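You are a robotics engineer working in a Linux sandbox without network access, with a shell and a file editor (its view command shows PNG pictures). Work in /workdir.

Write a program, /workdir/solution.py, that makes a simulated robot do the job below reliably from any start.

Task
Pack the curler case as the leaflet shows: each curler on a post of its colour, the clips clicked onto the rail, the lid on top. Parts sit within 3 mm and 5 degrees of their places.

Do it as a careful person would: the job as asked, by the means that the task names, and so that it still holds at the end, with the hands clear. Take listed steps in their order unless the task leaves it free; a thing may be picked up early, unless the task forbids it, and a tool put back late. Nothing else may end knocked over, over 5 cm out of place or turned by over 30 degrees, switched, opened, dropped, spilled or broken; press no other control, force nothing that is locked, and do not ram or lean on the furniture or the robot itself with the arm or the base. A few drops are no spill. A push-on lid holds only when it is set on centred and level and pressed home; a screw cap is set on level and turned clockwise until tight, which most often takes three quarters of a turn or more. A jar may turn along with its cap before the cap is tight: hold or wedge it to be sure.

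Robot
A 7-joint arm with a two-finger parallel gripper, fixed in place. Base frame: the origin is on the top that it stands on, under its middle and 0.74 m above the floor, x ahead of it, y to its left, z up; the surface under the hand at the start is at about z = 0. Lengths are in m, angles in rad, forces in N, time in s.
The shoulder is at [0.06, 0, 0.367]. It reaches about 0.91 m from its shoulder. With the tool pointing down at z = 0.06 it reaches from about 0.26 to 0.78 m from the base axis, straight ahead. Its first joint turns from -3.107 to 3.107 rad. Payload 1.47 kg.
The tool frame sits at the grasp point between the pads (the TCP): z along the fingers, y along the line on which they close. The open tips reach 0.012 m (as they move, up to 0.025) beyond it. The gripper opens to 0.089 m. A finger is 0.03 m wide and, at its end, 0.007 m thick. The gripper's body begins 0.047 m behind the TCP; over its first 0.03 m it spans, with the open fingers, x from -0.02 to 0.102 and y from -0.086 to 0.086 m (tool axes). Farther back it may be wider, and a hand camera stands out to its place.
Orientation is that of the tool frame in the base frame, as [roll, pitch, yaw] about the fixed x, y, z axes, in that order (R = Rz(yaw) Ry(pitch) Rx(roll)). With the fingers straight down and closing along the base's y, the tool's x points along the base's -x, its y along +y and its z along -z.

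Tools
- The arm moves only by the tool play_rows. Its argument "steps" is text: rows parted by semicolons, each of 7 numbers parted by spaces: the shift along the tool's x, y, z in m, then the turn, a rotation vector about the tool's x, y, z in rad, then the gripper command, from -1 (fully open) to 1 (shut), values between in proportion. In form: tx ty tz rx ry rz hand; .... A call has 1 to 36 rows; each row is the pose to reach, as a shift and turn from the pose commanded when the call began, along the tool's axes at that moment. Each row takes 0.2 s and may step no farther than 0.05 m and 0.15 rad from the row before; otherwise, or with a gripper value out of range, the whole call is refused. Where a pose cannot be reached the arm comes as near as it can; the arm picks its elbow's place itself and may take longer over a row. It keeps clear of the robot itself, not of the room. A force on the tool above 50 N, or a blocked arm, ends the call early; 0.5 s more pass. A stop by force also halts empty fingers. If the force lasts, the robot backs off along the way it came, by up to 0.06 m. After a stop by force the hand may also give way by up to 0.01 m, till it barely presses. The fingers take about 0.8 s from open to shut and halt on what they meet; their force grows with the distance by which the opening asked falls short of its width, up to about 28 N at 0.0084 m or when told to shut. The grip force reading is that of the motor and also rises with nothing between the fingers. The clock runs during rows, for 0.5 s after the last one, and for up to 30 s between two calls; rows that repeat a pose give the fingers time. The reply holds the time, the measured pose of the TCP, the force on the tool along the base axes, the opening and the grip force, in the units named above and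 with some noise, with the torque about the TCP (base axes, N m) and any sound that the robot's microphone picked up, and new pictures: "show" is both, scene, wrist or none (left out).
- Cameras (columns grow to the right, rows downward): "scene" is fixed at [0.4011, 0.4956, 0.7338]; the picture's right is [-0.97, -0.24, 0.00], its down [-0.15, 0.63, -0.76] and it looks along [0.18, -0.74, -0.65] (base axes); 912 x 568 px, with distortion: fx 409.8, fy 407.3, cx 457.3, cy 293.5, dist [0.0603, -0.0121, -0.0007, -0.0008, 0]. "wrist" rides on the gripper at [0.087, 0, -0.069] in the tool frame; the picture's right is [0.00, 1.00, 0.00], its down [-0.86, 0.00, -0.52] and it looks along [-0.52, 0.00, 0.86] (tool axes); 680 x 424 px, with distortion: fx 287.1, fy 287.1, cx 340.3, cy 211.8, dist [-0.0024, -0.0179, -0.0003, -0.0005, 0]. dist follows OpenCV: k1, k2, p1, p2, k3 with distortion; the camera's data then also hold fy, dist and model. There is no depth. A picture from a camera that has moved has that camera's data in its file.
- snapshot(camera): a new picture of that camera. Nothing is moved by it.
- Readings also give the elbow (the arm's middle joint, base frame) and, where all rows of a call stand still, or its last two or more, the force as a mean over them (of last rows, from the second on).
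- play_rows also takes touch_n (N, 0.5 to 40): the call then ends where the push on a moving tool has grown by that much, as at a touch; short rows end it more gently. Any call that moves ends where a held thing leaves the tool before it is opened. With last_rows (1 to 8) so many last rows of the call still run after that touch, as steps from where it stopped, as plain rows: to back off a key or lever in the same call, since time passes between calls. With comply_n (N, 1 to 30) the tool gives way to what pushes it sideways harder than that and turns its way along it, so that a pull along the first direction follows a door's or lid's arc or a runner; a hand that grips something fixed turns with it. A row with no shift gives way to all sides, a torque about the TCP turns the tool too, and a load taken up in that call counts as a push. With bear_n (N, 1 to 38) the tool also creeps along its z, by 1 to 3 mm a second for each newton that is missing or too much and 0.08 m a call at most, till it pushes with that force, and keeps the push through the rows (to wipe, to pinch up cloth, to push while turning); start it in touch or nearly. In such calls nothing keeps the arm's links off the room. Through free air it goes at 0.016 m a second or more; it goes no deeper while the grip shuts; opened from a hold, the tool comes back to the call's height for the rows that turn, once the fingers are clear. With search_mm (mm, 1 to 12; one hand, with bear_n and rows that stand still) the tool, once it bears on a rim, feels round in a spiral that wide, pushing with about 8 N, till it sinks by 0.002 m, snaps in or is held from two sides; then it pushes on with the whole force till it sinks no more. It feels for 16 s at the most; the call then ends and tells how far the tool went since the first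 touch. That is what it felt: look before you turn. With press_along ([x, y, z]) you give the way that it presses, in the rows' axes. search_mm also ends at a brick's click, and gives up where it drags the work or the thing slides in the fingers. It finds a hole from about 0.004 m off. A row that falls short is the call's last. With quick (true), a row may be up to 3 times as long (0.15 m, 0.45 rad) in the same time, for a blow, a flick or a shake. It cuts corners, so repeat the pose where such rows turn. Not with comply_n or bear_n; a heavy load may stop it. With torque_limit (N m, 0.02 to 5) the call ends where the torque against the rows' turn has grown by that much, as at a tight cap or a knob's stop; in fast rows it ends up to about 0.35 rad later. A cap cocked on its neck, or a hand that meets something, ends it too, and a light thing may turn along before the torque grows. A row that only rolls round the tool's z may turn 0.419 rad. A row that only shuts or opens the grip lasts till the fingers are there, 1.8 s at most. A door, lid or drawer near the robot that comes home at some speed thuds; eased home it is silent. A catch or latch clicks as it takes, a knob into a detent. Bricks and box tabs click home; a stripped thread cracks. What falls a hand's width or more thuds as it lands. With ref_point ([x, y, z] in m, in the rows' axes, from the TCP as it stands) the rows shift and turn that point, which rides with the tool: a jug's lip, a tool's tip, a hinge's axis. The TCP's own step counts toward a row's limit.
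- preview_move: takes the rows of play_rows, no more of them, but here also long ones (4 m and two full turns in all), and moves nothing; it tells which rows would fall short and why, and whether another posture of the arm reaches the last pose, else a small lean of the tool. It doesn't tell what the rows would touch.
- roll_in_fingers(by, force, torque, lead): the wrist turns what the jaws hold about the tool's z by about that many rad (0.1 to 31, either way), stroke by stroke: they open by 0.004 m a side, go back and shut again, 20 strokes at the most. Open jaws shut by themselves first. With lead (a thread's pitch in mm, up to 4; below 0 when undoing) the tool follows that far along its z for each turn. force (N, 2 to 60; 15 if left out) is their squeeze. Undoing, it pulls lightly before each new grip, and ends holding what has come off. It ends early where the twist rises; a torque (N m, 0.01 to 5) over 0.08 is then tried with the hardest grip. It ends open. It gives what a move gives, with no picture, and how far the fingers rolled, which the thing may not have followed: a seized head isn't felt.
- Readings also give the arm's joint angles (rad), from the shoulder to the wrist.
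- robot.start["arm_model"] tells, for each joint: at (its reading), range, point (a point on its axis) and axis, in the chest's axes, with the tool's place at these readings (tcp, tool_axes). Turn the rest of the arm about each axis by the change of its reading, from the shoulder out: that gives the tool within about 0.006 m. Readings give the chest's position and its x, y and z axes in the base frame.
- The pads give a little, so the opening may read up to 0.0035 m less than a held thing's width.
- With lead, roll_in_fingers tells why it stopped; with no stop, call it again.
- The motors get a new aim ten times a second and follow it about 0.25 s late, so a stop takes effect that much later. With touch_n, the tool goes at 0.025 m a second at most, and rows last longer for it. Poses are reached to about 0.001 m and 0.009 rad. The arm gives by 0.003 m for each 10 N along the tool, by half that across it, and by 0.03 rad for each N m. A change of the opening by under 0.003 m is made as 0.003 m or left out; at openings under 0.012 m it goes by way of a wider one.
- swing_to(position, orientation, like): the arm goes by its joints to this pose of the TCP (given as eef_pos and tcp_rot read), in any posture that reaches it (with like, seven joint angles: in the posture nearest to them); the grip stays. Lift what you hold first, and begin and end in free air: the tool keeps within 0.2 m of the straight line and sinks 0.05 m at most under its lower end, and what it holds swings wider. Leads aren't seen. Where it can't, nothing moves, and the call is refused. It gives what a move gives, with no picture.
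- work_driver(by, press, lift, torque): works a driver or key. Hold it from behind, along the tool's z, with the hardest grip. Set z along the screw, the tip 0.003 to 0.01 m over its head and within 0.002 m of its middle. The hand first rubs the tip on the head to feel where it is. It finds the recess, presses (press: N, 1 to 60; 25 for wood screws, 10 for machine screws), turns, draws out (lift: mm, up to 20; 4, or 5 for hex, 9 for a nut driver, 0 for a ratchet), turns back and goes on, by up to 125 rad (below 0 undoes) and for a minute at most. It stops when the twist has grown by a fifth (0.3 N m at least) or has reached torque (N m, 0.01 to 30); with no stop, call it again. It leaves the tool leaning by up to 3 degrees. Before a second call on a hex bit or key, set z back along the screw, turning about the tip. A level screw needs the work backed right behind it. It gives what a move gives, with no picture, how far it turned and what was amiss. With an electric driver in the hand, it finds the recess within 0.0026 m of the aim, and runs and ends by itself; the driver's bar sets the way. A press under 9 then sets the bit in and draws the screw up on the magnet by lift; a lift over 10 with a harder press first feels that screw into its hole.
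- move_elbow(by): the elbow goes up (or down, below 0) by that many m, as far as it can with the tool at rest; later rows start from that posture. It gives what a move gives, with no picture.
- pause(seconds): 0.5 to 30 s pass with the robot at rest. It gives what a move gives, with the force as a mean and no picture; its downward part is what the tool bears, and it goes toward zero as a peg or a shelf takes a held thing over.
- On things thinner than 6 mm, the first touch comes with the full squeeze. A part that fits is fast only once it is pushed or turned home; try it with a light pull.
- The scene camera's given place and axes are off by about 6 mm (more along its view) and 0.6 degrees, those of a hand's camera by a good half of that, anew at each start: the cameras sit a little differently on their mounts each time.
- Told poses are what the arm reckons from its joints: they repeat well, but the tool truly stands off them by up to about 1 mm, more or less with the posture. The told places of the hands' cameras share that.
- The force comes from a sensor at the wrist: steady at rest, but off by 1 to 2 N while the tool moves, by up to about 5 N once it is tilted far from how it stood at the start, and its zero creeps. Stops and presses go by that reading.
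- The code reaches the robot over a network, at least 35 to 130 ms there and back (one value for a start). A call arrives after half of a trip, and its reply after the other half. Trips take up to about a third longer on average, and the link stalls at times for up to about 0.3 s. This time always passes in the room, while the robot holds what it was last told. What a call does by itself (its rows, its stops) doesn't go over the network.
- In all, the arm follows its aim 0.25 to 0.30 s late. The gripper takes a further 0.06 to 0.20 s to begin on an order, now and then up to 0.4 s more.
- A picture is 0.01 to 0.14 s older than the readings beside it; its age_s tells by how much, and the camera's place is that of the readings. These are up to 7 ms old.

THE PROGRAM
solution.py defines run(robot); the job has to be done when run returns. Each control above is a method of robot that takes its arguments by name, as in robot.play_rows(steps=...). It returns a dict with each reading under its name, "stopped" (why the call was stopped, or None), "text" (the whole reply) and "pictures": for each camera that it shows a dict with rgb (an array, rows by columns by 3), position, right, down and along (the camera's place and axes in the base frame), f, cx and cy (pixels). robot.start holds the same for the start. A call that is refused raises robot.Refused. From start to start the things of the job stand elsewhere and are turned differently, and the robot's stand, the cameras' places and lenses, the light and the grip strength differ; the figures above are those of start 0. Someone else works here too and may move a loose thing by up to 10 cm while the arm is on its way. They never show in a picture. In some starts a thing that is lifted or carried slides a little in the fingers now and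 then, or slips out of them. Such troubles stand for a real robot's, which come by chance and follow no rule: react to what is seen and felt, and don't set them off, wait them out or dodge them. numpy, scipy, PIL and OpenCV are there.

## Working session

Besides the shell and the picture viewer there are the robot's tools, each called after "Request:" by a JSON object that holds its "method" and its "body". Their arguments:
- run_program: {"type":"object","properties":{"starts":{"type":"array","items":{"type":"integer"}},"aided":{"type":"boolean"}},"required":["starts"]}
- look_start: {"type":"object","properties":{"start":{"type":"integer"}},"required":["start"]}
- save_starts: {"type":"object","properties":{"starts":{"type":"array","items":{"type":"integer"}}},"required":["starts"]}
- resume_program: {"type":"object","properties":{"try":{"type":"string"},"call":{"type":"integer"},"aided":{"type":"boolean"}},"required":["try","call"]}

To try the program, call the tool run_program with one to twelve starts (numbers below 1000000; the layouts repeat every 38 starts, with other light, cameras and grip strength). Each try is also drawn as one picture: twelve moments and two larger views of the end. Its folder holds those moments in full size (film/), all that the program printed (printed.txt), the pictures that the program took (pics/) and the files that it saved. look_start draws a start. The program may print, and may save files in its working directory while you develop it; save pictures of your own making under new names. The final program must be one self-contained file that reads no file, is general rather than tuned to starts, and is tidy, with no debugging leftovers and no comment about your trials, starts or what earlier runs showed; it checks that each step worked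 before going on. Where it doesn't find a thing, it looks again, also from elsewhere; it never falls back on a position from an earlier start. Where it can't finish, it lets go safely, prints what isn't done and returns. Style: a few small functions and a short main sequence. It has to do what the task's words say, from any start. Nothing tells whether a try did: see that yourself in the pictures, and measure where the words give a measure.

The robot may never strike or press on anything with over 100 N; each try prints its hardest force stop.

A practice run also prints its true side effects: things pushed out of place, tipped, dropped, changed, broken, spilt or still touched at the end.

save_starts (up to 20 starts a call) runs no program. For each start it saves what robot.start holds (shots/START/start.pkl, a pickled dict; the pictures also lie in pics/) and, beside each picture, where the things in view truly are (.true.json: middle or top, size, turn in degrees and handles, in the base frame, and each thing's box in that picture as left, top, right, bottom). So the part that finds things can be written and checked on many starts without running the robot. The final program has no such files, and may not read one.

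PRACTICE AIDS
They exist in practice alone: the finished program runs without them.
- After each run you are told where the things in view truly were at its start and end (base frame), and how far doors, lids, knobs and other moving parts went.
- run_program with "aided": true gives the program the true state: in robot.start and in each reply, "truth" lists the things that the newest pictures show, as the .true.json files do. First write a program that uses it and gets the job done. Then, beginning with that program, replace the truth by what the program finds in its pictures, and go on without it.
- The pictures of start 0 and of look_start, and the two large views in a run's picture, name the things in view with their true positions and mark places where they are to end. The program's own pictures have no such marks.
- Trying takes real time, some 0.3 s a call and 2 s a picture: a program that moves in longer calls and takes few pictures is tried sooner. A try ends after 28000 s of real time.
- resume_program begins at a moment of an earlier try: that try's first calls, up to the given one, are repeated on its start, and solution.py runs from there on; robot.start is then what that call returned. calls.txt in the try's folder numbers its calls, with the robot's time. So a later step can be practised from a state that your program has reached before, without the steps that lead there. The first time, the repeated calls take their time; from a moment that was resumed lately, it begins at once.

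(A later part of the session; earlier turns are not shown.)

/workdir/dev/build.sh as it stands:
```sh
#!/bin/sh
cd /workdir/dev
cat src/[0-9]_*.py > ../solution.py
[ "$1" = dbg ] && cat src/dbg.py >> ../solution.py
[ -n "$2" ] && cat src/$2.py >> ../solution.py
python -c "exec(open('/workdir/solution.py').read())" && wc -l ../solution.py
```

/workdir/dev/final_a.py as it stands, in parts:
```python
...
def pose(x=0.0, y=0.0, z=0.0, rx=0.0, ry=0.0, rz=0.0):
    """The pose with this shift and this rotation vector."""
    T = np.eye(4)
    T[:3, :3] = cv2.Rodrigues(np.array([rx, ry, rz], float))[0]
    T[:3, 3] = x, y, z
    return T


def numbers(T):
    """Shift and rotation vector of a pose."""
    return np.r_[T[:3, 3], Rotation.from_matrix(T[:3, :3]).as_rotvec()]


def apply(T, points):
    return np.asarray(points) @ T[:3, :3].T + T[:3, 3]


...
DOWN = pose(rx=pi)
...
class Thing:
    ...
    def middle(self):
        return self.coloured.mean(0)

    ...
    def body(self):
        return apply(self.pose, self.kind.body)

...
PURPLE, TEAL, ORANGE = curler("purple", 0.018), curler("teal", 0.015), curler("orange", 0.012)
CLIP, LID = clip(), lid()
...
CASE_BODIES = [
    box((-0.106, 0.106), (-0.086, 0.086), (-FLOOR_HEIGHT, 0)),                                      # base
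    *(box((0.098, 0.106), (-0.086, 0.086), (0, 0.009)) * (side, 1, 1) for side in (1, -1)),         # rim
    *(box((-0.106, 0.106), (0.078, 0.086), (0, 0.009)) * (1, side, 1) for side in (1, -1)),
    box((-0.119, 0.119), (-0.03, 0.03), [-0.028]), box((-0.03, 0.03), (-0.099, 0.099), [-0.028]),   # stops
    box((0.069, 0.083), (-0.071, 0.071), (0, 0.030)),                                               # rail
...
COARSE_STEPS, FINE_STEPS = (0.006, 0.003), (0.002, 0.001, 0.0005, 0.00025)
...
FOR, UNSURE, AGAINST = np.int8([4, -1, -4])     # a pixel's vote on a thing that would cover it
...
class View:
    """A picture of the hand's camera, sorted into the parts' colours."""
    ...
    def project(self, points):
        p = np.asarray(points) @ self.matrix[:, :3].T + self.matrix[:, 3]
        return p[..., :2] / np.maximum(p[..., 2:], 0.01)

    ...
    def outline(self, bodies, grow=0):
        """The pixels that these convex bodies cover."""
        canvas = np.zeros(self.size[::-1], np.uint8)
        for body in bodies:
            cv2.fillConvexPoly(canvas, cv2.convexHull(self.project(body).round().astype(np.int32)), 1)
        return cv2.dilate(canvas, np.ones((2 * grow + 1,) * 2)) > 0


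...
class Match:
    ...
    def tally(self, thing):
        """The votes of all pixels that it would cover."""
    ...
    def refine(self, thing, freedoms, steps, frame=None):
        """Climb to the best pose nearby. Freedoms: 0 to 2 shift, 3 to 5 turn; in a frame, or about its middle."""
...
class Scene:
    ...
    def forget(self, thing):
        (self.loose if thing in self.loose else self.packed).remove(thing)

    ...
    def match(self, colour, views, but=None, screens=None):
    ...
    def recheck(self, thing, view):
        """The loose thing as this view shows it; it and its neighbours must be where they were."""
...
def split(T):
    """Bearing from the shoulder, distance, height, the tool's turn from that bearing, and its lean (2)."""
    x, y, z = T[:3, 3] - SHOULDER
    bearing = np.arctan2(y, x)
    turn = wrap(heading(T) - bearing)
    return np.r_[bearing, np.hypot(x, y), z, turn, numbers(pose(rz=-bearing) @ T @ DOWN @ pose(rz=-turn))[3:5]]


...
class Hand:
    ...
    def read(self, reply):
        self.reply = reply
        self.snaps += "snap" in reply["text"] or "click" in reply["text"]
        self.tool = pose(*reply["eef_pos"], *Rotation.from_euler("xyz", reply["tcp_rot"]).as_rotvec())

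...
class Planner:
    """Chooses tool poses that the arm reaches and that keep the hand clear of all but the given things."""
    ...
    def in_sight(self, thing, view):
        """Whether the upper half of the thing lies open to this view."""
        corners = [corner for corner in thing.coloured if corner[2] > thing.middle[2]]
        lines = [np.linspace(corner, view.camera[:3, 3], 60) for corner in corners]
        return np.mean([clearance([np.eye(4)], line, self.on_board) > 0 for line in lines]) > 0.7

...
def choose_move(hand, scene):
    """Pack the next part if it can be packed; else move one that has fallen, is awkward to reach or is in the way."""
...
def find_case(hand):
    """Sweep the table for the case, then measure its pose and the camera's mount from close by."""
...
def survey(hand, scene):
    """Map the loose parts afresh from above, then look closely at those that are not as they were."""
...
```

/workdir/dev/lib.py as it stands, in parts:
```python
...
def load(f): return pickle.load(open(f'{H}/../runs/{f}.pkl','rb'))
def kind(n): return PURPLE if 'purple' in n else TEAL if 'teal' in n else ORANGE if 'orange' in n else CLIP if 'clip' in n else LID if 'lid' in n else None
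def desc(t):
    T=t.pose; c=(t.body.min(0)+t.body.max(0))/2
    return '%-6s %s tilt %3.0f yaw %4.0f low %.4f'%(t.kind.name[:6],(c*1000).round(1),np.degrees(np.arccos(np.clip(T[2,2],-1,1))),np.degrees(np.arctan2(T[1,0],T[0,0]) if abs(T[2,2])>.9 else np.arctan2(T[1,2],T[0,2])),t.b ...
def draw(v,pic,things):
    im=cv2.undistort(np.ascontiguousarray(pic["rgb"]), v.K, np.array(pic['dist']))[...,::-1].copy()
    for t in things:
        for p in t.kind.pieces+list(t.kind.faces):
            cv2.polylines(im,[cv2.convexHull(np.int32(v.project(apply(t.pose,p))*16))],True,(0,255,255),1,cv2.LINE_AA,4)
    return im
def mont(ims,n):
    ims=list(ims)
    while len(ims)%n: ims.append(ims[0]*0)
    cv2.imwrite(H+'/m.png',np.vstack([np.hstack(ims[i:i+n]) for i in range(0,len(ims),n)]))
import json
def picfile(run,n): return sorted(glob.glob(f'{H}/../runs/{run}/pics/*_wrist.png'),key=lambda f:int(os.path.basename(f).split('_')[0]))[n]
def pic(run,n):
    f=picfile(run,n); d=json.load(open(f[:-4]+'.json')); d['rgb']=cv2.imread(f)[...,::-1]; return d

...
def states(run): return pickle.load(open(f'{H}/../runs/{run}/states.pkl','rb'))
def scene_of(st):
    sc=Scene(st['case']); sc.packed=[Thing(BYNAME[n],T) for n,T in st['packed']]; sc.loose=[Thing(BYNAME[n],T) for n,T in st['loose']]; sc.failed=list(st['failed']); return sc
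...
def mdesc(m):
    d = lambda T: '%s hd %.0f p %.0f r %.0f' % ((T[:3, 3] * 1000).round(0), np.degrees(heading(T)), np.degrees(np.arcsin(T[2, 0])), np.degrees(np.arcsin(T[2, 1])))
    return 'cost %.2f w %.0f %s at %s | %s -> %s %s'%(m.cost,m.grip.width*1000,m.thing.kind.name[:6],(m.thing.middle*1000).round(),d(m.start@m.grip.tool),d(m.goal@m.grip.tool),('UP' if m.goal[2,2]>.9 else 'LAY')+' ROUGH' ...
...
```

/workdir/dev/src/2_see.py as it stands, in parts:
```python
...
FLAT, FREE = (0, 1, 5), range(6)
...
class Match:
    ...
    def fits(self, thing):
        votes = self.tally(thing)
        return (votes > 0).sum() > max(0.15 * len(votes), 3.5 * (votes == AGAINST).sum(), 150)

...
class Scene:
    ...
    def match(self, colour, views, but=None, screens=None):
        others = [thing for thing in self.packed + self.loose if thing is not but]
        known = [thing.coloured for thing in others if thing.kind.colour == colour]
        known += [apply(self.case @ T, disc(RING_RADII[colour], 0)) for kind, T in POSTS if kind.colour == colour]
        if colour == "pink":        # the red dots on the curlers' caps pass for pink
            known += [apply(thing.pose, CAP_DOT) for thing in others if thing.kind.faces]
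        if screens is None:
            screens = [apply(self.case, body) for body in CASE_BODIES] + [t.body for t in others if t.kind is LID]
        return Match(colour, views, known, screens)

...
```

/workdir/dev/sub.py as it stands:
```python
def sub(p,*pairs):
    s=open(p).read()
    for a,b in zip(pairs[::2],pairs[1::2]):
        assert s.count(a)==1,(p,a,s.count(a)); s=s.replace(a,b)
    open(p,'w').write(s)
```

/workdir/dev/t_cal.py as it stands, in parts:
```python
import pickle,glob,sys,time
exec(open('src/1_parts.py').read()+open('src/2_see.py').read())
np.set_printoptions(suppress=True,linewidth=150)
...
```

View /workdir/dev/m.png

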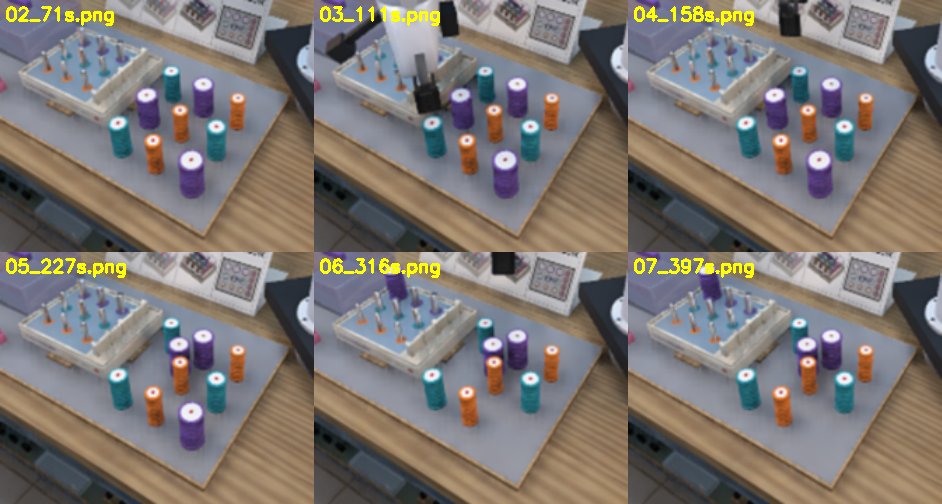

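```bash
cd /workdir/dev; cat lib.py; ls ../runs/021_start53/pics/*wrist.png | wc -l; grep -c snapshot ../runs/021_start53/calls.txt; cat ../runs/021_start53/pics/003_wrist.json; ls ../runs/021_start53/pics/*wrist.png | sed 's/.*\///; s/_wrist.png//' | tr '\n' ' '; sed -n 94,215p ../runs/021_start53/calls.txt | cut -c1-40 | tr '\n' ';'
```

```text
import pickle,glob,sys,time,os
H=os.path.dirname(os.path.abspath(__file__))
exec(''.join(open(f).read() for f in sorted(glob.glob(H+'/src/[0-9]_*.py'))))
np.set_printoptions(suppress=True,linewidth=170)
def load(f): return pickle.load(open(f'{H}/../runs/{f}.pkl','rb'))
def kind(n): return PURPLE if 'purple' in n else TEAL if 'teal' in n else ORANGE if 'orange' in n else CLIP if 'clip' in n else LID if 'lid' in n else None
def desc(t):
    T=t.pose; c=(t.body.min(0)+t.body.max(0))/2
    return '%-6s %s tilt %3.0f yaw %4.0f low %.4f'%(t.kind.name[:6],(c*1000).round(1),np.degrees(np.arccos(np.clip(T[2,2],-1,1))),np.degrees(np.arctan2(T[1,0],T[0,0]) if abs(T[2,2])>.9 else np.arctan2(T[1,2],T[0,2])),t.body[:,2].min())
def draw(v,pic,things):
    im=cv2.undistort(np.ascontiguousarray(pic["rgb"]), v.K, np.array(pic['dist']))[...,::-1].copy()
    for t in things:
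        for p in t.kind.pieces+list(t.kind.faces):
            cv2.polylines(im,[cv2.convexHull(np.int32(v.project(apply(t.pose,p))*16))],True,(0,255,255),1,cv2.LINE_AA,4)
    return im
def mont(ims,n):
    ims=list(ims)
    while len(ims)%n: ims.append(ims[0]*0)
    cv2.imwrite(H+'/m.png',np.vstack([np.hstack(ims[i:i+n]) for i in range(0,len(ims),n)]))
import json
def picfile(run,n): return sorted(glob.glob(f'{H}/../runs/{run}/pics/*_wrist.png'),key=lambda f:int(os.path.basename(f).split('_')[0]))[n]
def pic(run,n):
    f=picfile(run,n); d=json.load(open(f[:-4]+'.json')); d['rgb']=cv2.imread(f)[...,::-1]; return d

BYNAME={k.name:k for k in KINDS}
def states(run): return pickle.load(open(f'{H}/../runs/{run}/states.pkl','rb'))
def scene_of(st):
    sc=Scene(st['case']); sc.packed=[Thing(BYNAME[n],T) for n,T in st['packed']]; sc.loose=[Thing(BYNAME[n],T) for n,T in st['loose']]; sc.failed=list(st['failed']); return sc
def err(t,truth):
    b=t.kind.body; c=apply(t.pose,(b.min(0)+b.max(0))/2); tr=[x for x in truth if kind(x['name']) is t.kind]
    if not tr: return '?'
    x=min(tr,key=lambda x:norm(c-x['centre']))
    return 'ERR %s true tilt %s yaw %s'%(((c-x['centre'])*1000).round(1),x['tilt'],x['yaw'])
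class FakeHand:
    model=pickle.load(open(H+'/../shots/2/start.pkl','rb'))['arm_model']
def mdesc(m):
    d = lambda T: '%s hd %.0f p %.0f r %.0f' % ((T[:3, 3] * 1000).round(0), np.degrees(heading(T)), np.degrees(np.arcsin(T[2, 0])), np.degrees(np.arcsin(T[2, 1])))
    return 'cost %.2f w %.0f %s at %s | %s -> %s %s'%(m.cost,m.grip.width*1000,m.thing.kind.name[:6],(m.thing.middle*1000).round(),d(m.start@m.grip.tool),d(m.goal@m.grip.tool),('UP' if m.goal[2,2]>.9 else 'LAY')+' ROUGH'*m.grip.rough)
def play_out(sc,limit=30,verbose=True,until=None):
    """run the planner with perfect execution; returns number of extra moves or None"""
    extra=0
    while sc.open_slots() and limit:
        limit-=1; k,slot=sc.open_slots()[0]; t0=time.time()
        try: m=choose_move(FakeHand,sc)
        except Trouble as e:
            if verbose: print('   TROUBLE',e,'%.0fs'%(time.time()-t0))
            return None
        sc.forget(m.thing); t=Thing(m.thing.kind,m.goal); packs=sc.fills_slot(t,.001); (sc.packed if packs else sc.loose).append(t); extra+=not packs
        if verbose and (not packs or verbose>1): print('  %.0fs'%(time.time()-t0),mdesc(m))
        if until and until(sc): return extra
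    return extra if limit else None
127
126
{"position": [0.5131, 0.0007, 0.465], "right": [0.0009, -1.0, -0.0015], "down": [-0.9899, -0.001, 0.1419], "along": [-0.1419, 0.0014, -0.9899], "f": 287.1, "cx": 340.3, "cy": 211.8, "fy": 287.1, "dist": [-0.0024, -0.0179, -0.0003, -0.0005, 0], "model": "radial", "age_s": 0.022}000 003 006 008 013 015 018 022 026 029 031 036 041 044 047 052 055 057 060 062 067 070 075 077 080 082 085 090 092 097 102 107 109 114 116 120 122 129 131 134 138 143 145 148 152 154 158 160 167 175 178 180 187 189 191 196 200 202 205 209 211 213 218 220 223 229 231 233 237 242 244 246 250 253 256 258 264 272 275 277 284 291 296 298 309 316 320 322 329 337 343 345 352 360 363 365 371 379 382 384 392 400 403 405 411 419 422 424 430 443 445 451 465 467 474 488 490 498 511 513 515 520 522 529 538 540 542 94 189.7 s play_rows;95 194.3 s play_rows;96 194.3 s snapshot;97 197.0 s play_rows;98 197.0 s snapshot;99 198.9 s play_rows;100 200.1 s play_rows;101 201.5 s play_rows;102 206.6 s play_rows;103 207.4 s play_rows;104 207.4 s snapshot;105 210.2 s play_rows;106 210.2 s snapshot;107 213.0 s play_rows;108 213.0 s snapshot;109 218.2 s play_rows;110 221.2 s play_rows;111 221.2 s snapshot;112 224.1 s play_rows;113 226.6 s swing_to;114 228.0 s play_rows;115 228.0 s snapshot;116 230.8 s play_rows;117 230.8 s snapshot;118 240.2 s play_rows;119 240.3 s snapshot;120 244.4 s play_rows;121 245.8 s swing_to;122 247.2 s play_rows;123 247.2 s snapshot;124 251.4 s play_rows;125 251.4 s snapshot;126 253.9 s play_rows;127 258.1 s play_rows;128 258.2 s snapshot;129 260.8 s play_rows;130 260.9 s snapshot;131 263.6 s play_rows;132 265.3 s play_rows;133 267.3 s play_rows;134 269.9 s play_rows;135 273.7 s play_rows;136 273.8 s snapshot;137 276.1 s play_rows;138 281.7 s play_rows;139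 283.5 s play_rows;140 284.5 s play_rows;141 286.3 s play_rows;142 287.5 s play_rows;143 287.7 s snapshot;144 288.7 s play_rows;145 291.7 s play_rows;146 291.8 s snapshot;147 294.4 s play_rows;148 294.4 s snapshot;149 296.3 s play_rows;150 297.5 s play_rows;151 298.9 s play_rows;152 304.0 s play_rows;153 305.0 s play_rows;154 305.0 s snapshot;155 307.8 s play_rows;156 307.8 s snapshot;157 310.7 s play_rows;158 310.7 s snapshot;159 315.9 s play_rows;160 318.9 s play_rows;161 319.0 s snapshot;162 321.7 s play_rows;163 324.2 s swing_to;164 325.6 s play_rows;165 325.7 s snapshot;166 328.4 s play_rows;167 328.4 s snapshot;168 335.5 s play_rows;169 335.6 s snapshot;170 339.7 s play_rows;171 340.9 s swing_to;172 342.3 s play_rows;173 342.4 s snapshot;174 346.5 s play_rows;175 346.5 s snapshot;176 351.1 s play_rows;177 351.1 s snapshot;178 355.3 s play_rows;179 356.7 s swing_to;180 358.1 s play_rows;181 358.2 s snapshot;182 362.3 s play_rows;183 362.4 s snapshot;184 364.9 s play_rows;185 368.6 s play_rows;186 368.6 s snapshot;187 370.7 s play_rows;188 372.1 s play_rows;189 377.1 s play_rows;190 377.9 s play_rows;191 378.0 s snapshot;192 380.7 s play_rows;193 380.7 s snapshot;194 383.5 s play_rows;195 383.6 s snapshot;196 388.7 s play_rows;197 391.7 s play_rows;198 391.9 s snapshot;199 394.6 s play_rows;200 397.1 s swing_to;201 398.5 s play_rows;202 398.6 s snapshot;203 401.4 s play_rows;204 401.4 s snapshot;205 410.7 s play_rows;206 410.7 s snapshot;207 414.9 s play_rows;208 416.3 s swing_to;209 417.7 s play_rows;210 417.8 s snapshot;211 421.9 s play_rows;212 421.9 s snapshot;213 424.1 s play_rows;214 428.6 s play_rows;215 428.6 s snapshot;
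```

```bash
cd /workdir/dev; cat > t_r53.py <<'E'
exec(open('lib.py').read())
RUN='021_start53'
class RH(FakeHand):
    n=0; mount=np.eye(4); aim=tool=pose(.4,0,.3)@DOWN
    def look(s):
        s.n+=1; v=View(pic(RUN,s.n),s.mount); v.n=s.n
        cam=np.eye(4); cam[:3,:3]=np.array([[0,1,0],[-.857,0,-.515],[-.515,0,.857]]).T; cam[:3,3]=.087,0,-.069
        s.tool=s.aim=v.told@inv(cam); return v
    def travel(s,*a,**k): pass
    glide=swing=move=set_jaws=travel
h=RH(); sc=find_case(h); print(h.n, numbers(sc.case))
S={}
def show(tag):
    print(tag,'look',h.n); [print('   ',desc(t)) for t in sc.loose if t.kind.faces]
    S[tag]=dict(case=sc.case,mount=h.mount,packed=[(t.kind.name,t.pose) for t in sc.packed],loose=[(t.kind.name,t.pose) for t in sc.loose],failed=list(sc.failed),look=h.n)
    pickle.dump(S,open('r53.pkl','wb'))
def pick():
    m=choose_move(h,sc); print(mdesc(m)); pl=Planner(h,sc,[m.thing])
    for i in range(2):
        v=h.look(); t=m.thing; mt=sc.match(t.kind.colour,[v],but=t); seen=mt.refine(t,(0,1),FINE_STEPS); vv=mt.tally(seen)
        print('  look',h.n,'tool',(h.tool[:3,3]*1000).round(),'in_sight',pl.in_sight(t,v),'shift',((seen.middle-t.middle)*1000).round(1),'for',(vv>0).sum(),'against',(vv==AGAINST).sum(),'of',len(vv))
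        try:
            if pl.in_sight(t,v): sc.recheck(t,v)
        except Trouble as e:
            print('  !!',e); sc.failed+=[m.start@m.grip.tool,m.goal@m.grip.tool]; sc.forget(t); sc.just_surveyed=False; return False
    h.n+=2; sc.forget(t); sc.packed.append(Thing(t.kind,m.goal)); sc.just_surveyed=False; return True
survey(h,sc); show('s1'); pick()
survey(h,sc); show('s2'); pick(); pick()
survey(h,sc); show('s3'); pick()
survey(h,sc); show('s4'); pick(); pick()
E
time python t_r53.py
```

```text
7 [ 0.47451979 -0.16902169  0.04695449  0.          0.          2.3605306 ]
s1 look 34
    purple [285.7 -35.5  46. ] tilt   0 yaw  163 low 0.0130
    purple [338.7 114.6  46. ] tilt   0 yaw  133 low 0.0130
    purple [384.7 -32.3  46. ] tilt   0 yaw -176 low 0.0130
    teal c [333.6 -83.6  46. ] tilt   0 yaw  173 low 0.0130
    teal c [287.8  63.1  46. ] tilt   0 yaw  158 low 0.0130
    teal c [435.3  18.6  46. ] tilt   0 yaw -171 low 0.0130
    orange [237.7  12.   46. ] tilt   0 yaw   82 low 0.0130
    orange [386.9  66.9  46. ] tilt   0 yaw   96 low 0.0130
    orange [336.6  15.9  46. ] tilt   0 yaw  131 low 0.0130
cost 0.53 w 37 purple at [385. -32.  46.] | [387. -32.  73.] hd 4 p -6 r 0 -> [ 492. -251.  107.] hd 0 p -6 r 0 UP
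  look 35 tool [387. -32. 153.] in_sight True shift [0. 0. 0.] for 2957 against 11 of 4553
  look 36 tool [387. -32. 114.] in_sight True shift [-24. -13.   0.] for 770 against 3599 of 6182
  !! the purple curler is no longer where it was
s2 look 45
    purple [338.7 114.6  46. ] tilt   0 yaw  133 low 0.0130
    purple [285.7 -35.5  46. ] tilt   0 yaw  163 low 0.0130
    teal c [435.3  18.6  46. ] tilt   0 yaw -171 low 0.0130
    teal c [333.6 -83.6  46. ] tilt   0 yaw  173 low 0.0130
    teal c [287.8  63.1  46. ] tilt   0 yaw  158 low 0.0130
    orange [386.9  66.9  46. ] tilt   0 yaw   96 low 0.0130
    orange [237.7  12.   46. ] tilt   0 yaw   82 low 0.0130
    orange [336.6  15.9  46. ] tilt   0 yaw  131 low 0.0130
    purple [330.7 -25.9  46. ] tilt   0 yaw  113 low 0.0130
cost 0.75 w 37 purple at [339. 115.  46.] | [341. 115.  73.] hd -2 p -6 r 0 -> [ 491. -252.  107.] hd -15 p -6 r 0 UP
  look 46 tool [341. 115. 153.] in_sight True shift [0.8 0.  0. ] for 2763 against 23 of 4605
  look 47 tool [342. 115. 114.] in_sight True shift [ 0.8 -0.2  0. ] for 4512 against 51 of 6972
cost 1.58 w 37 purple at [286. -36.  46.] | [291. -34.  72.] hd 13 p -12 r 0 -> [ 456. -220.  106.] hd -60 p -12 r 0 UP
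  look 50 tool [292. -33. 154.] in_sight True shift [-0.5  0.   0. ] for 1789 against 41 of 4992
  look 51 tool [290. -33. 115.] in_sight True shift [-0.2  0.3  0. ] for 2104 against 2072 of 7361
  !! the purple curler is no longer where it was
s3 look 63
    purple [330.7 -25.9  46. ] tilt   0 yaw  113 low 0.0130
    teal c [435.3  18.6  46. ] tilt   0 yaw -171 low 0.0130
    teal c [333.6 -83.6  46. ] tilt   0 yaw  173 low 0.0130
    teal c [287.8  63.1  46. ] tilt   0 yaw  158 low 0.0130
    orange [386.9  66.9  46. ] tilt   0 yaw   96 low 0.0130
    orange [237.7  12.   46. ] tilt   0 yaw   82 low 0.0130
    orange [336.6  15.9  46. ] tilt   0 yaw  131 low 0.0130
    purple [285.4 -35.6  46. ] tilt   0 yaw  142 low 0.0130
cost 1.58 w 37 purple at [285. -36.  46.] | [290. -35.  72.] hd 7 p -12 r 0 -> [ 457. -219.  106.] hd -45 p -12 r 0 UP
  look 64 tool [291. -34. 155.] in_sight True shift [-0.3  0.   0. ] for 1675 against 755 of 4975
  !! the purple curler is no longer where it was
s4 look 73
    purple [330.7 -25.9  46. ] tilt   0 yaw  113 low 0.0130
    teal c [435.3  18.6  46. ] tilt   0 yaw -171 low 0.0130
    teal c [333.6 -83.6  46. ] tilt   0 yaw  173 low 0.0130
    teal c [287.8  63.1  46. ] tilt   0 yaw  158 low 0.0130
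    orange [386.9  66.9  46. ] tilt   0 yaw   96 low 0.0130
    orange [237.7  12.   46. ] tilt   0 yaw   82 low 0.0130
    orange [336.6  15.9  46. ] tilt   0 yaw  131 low 0.0130
    purple [285.6 -35.6  46. ] tilt   0 yaw  153 low 0.0130
cost 1.59 w 37 purple at [286. -36.  46.] | [288. -35.  73.] hd 3 p -6 r 0 -> [ 456. -216.  107.] hd -15 p -6 r 0 UP
  look 74 tool [288. -35. 154.] in_sight True shift [-0.2  0.   0. ] for 1769 against 30 of 4557
  look 75 tool [287. -34. 115.] in_sight True shift [-0.2  0.   0. ] for 2405 against 633 of 6946
cost 1.24 w 37 purple at [331. -26.  46.] | [331. -31.  72.] hd -82 p -12 r 0 -> [ 421. -185.  106.] hd -60 p -12 r 0 UP
  look 78 tool [332. -30. 154.] in_sight True shift [-0.3  0.3  0. ] for 4241 against 28 of 5032
  look 79 tool [331. -30. 116.] in_sight True shift [0.  0.5 0. ] for 3906 against 627 of 7297
real	0m52.592s
user	0m52.252s
sys	0m0.481s
```

```bash
cd /workdir/dev; cat > t_r53b.py <<'E'
exec(open('lib.py').read())
RUN='021_start53'; S=pickle.load(open('r53.pkl','rb'))
ims=[]
for tag,n,xy in (('s2',51,(.2857,-.0355)),('s3',64,(.2857,-.0355)),('s4',79,(.3307,-.0259))):
    sc=scene_of(S[tag]); p=pic(RUN,n); v=View(p,S[tag]['mount']); t=min(sc.loose,key=lambda t:norm(t.middle[:2]-xy))
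    m=sc.match('purple',[v],but=t); im=draw(v,p,[t]); o=im.copy(); cov=v.outline([t.coloured])
    o[cov&(m.votes[v]==AGAINST)]=(0,0,255); o[cov&(m.votes[v]==FOR)]=(0,255,0)
    c=v.project(t.middle).astype(int); w=(slice(max(c[1]-110,0),max(c[1]-110,0)+220),slice(c[0]-110,c[0]+110))
    ims.append([cv2.resize(x[w],None,fx=2,fy=2) for x in (im,o)])
mont([a for a,b in ims]+[b for a,b in ims],3)
E
python t_r53b.py
```

```text
(no output)
```

View /workdir/dev/m.png

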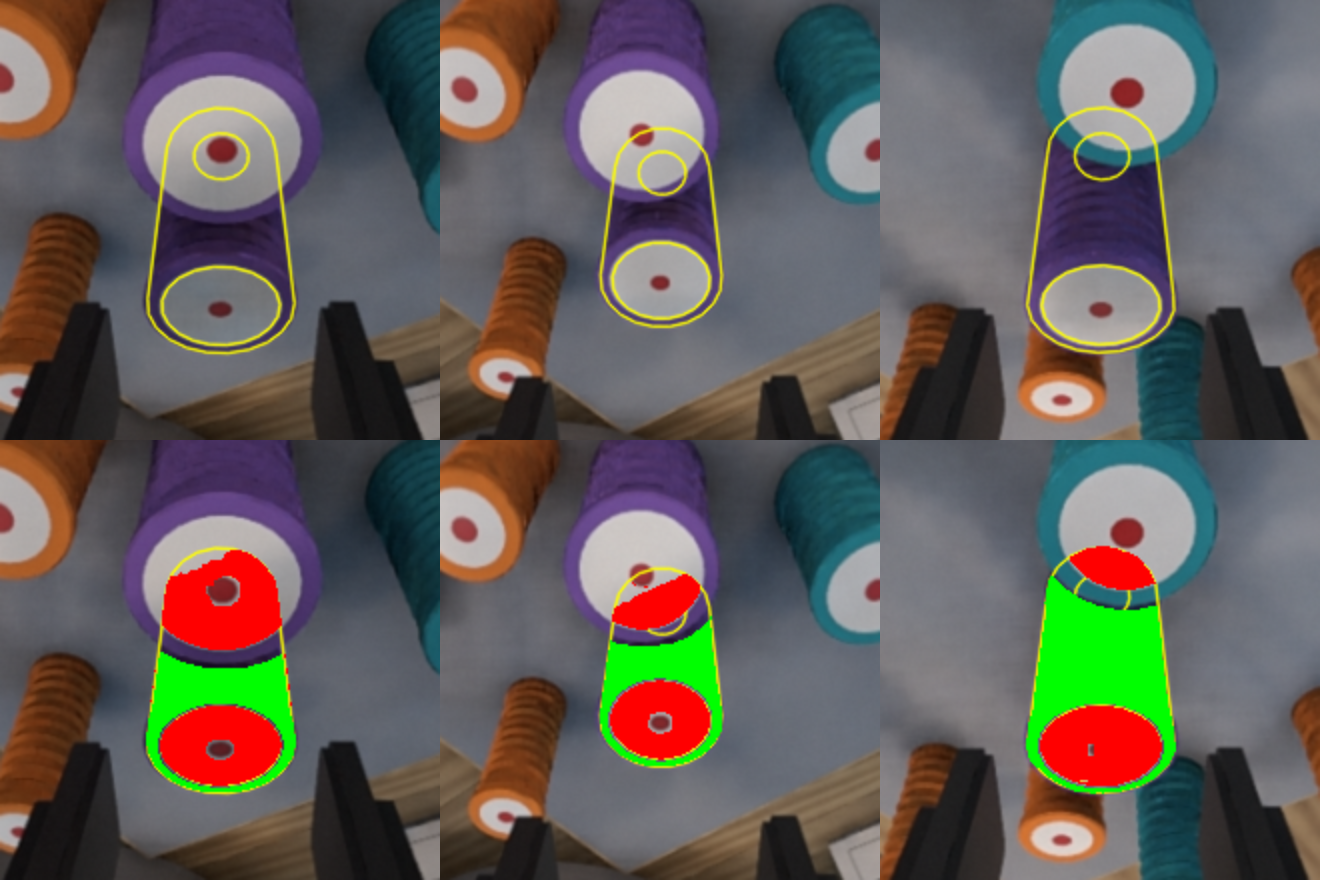

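```bash
cd /workdir/dev; python - <<'E'
from sub import sub
sub('src/2_see.py',
'''[t.body for t in others if t.kind is LID]''','''[thing.body for thing in others]''')
E
cat > t_rc.py <<'E'
# recheck on all saved pre-grip looks: old (lid only) against new screens
exec(open('lib.py').read())
import re
def old(sc,t,v):
    others=[x for x in sc.packed+sc.loose if x is not t]
    return sc.match(t.kind.colour,[v],but=t,screens=[apply(sc.case,b) for b in CASE_BODIES]+[x.body for x in others if x.kind is LID])
rows=[]
for d in sorted(glob.glob('../runs/0[12][80]_*')):
    run=os.path.basename(d)
    try: S,T=states(run)
    except Exception: continue
    if not glob.glob(d+'/pics/*wrist.png'): continue
    L=open(d+'/log.txt').read().split('\n')
    steps=[st for n,st in S if n=='take_step']; moves=[i for i,l in enumerate(L) if l.startswith('MOVE')]
    for i in moves:
        xyz=np.array(re.search(r'\[(.*?)\]',L[i]).group(1).split(),float)/1000
        looks=[]
        for l in L[i+1:]:
            if l.startswith(('MOVE','!!','  HOLD')) or len(looks)==2: break
            if l.startswith('  look'): looks.append(int(l.split()[1]))
        if not looks: continue
        st=[s for s in steps if s['look']<looks[0]][-1]; sc=scene_of(st)
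        t=min(sc.loose,key=lambda t:norm((t.body.min(0)+t.body.max(0))/2-xyz))
        for n in looks:
            v=View(pic(run,n),st['mount']); out=[]
            for m in (old(sc,t,v),sc.match(t.kind.colour,[v],but=t)):
                s=m.refine(t,(0,1) if t.upright and t.kind.faces else FLAT,FINE_STEPS); vv=m.tally(s)
                c=(s.body.min(0)+s.body.max(0))/2; e=min(norm((c-x['centre'])[:2]) for x in T[n] if kind(x['name']) is t.kind)
                out+=[m.fits(s) and norm(s.middle-t.middle)<.006,(vv==AGAINST).sum()/max(1,(vv>0).sum()),e*1000]
            c=(t.body.min(0)+t.body.max(0))/2; moved=min(norm((c-x['centre'])[:2]) for x in T[n] if kind(x['name']) is t.kind)>.006
            rows.append([moved]+out)
            if out[0]==moved or out[3]==moved: print(run,n,t.kind.name,'moved',moved,np.round(out,2))
R=np.array(rows,float); ok=R[:,0]==0
print(len(R),'moved',(~ok).sum()); print('against/for 50,95,99,max old',np.percentile(R[ok,2],[50,95,99,100]).round(3),'new',np.percentile(R[ok,5],[50,95,99,100]).round(3))
print('err old',np.percentile(R[ok,3],[50,95,99,100]).round(2),'new',np.percentile(R[ok,6],[50,95,99,100]).round(2))
E
(python t_r53.py | grep -v '^    ' | head -12 ) & python t_rc.py; wait
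```

```text
520 moved 3
against/for 50,95,99,max old [0.004 0.027 0.07  0.18 ] new [0.004 0.027 0.07  0.18 ]
err old [0.92 1.92 2.26 2.82] new [0.91 1.93 2.26 2.82]
7 [ 0.47451979 -0.16902169  0.04695449  0.          0.          2.3605306 ]
s1 look 34
cost 0.53 w 37 purple at [385. -32.  46.] | [387. -32.  73.] hd 4 p -6 r 0 -> [ 492. -251.  107.] hd 0 p -6 r 0 UP
  look 35 tool [387. -32. 153.] in_sight True shift [0. 0. 0.] for 2957 against 11 of 4553
  look 36 tool [387. -32. 114.] in_sight True shift [-24. -13.   0.] for 770 against 3581 of 6182
  !! the purple curler is no longer where it was
s2 look 45
cost 0.75 w 37 purple at [339. 115.  46.] | [341. 115.  73.] hd -2 p -6 r 0 -> [ 491. -252.  107.] hd -15 p -6 r 0 UP
  look 46 tool [341. 115. 153.] in_sight True shift [0.8 0.  0. ] for 2763 against 23 of 4605
  look 47 tool [342. 115. 114.] in_sight True shift [ 0.8 -0.2  0. ] for 4512 against 51 of 6972
cost 1.58 w 37 purple at [286. -36.  46.] | [291. -34.  72.] hd 13 p -12 r 0 -> [ 456. -220.  106.] hd -60 p -12 r 0 UP
  look 50 tool [292. -33. 154.] in_sight True shift [-0.5  0.   0. ] for 1782 against 12 of 4992
```

```bash
cd /workdir/dev; cat > t_r53c.py <<'E'
exec(open('lib.py').read())
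RUN='021_start53'; S=pickle.load(open('r53.pkl','rb'))
for tag,n,xy in (('s2',51,(.2857,-.0355)),('s3',64,(.2857,-.0355)),('s4',79,(.3307,-.0259))):
    sc=scene_of(S[tag]); sc.just_surveyed=True; v=View(pic(RUN,n),S[tag]['mount']); t=min(sc.loose,key=lambda t:norm(t.middle[:2]-xy))
    s=sc.recheck(t,v); vv=sc.match('purple',[v],but=t).tally(s); print(n,((s.middle-t.middle)*1000).round(1),(vv>0).sum(),(vv==AGAINST).sum(),len(vv))
E
python t_r53c.py; ./build.sh dbg
```

```text
51 [0. 0. 0.] 2101 18 7375
64 [0. 0. 0.] 1660 20 4958
1226 ../solution.pyTraceback (most recent call last):
  File "/workdir/dev/t_r53c.py", line 5, in <module>
    s=sc.recheck(t,v); vv=sc.match('purple',[v],but=t).tally(s); print(n,((s.middle-t.middle)*1000).round(1),(vv>0).sum(),(vv==AGAINST).sum(),len(vv))
  File "<string>", line 552, in recheck
Trouble: the orange curler is no longer where it was
```

```bash
cd /workdir/dev; python - <<'E'
exec(open('lib.py').read())
S=pickle.load(open('r53.pkl','rb'))
for k,s in S.items(): print(k,s['look'],[n[:3] for n,_ in s['packed']],[(n[:3],(T[:2,3]*1000).round().tolist()) for n,T in s['loose'] if 'purple' in n])
sc=scene_of(S['s2']); sc.just_surveyed=True
sc.loose=[t for t in sc.loose if not (t.kind is PURPLE and abs(t.middle[0]-.3307)+abs(t.middle[1]+.0259)>.01)]
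t=[t for t in sc.loose if t.kind is PURPLE][0]; v=View(pic('021_start53',79),S['s2']['mount'])
s=sc.recheck(t,v); vv=sc.match('purple',[v],but=t).tally(s); print(((s.middle-t.middle)*1000).round(1),(vv>0).sum(),(vv==AGAINST).sum(),len(vv))
E
```

```text
s1 34 [] [('pur', [286.0, -36.0]), ('pur', [339.0, 115.0]), ('pur', [385.0, -32.0])]
s2 45 [] [('pur', [339.0, 115.0]), ('pur', [286.0, -36.0]), ('pur', [331.0, -26.0])]
s3 70 ['pur'] [('pur', [331.0, -26.0]), ('pur', [286.0, -36.0])]
s4 94 ['pur', 'pur', 'pur'] []
[0.  0.5 0. ] 3913 18 7343
```

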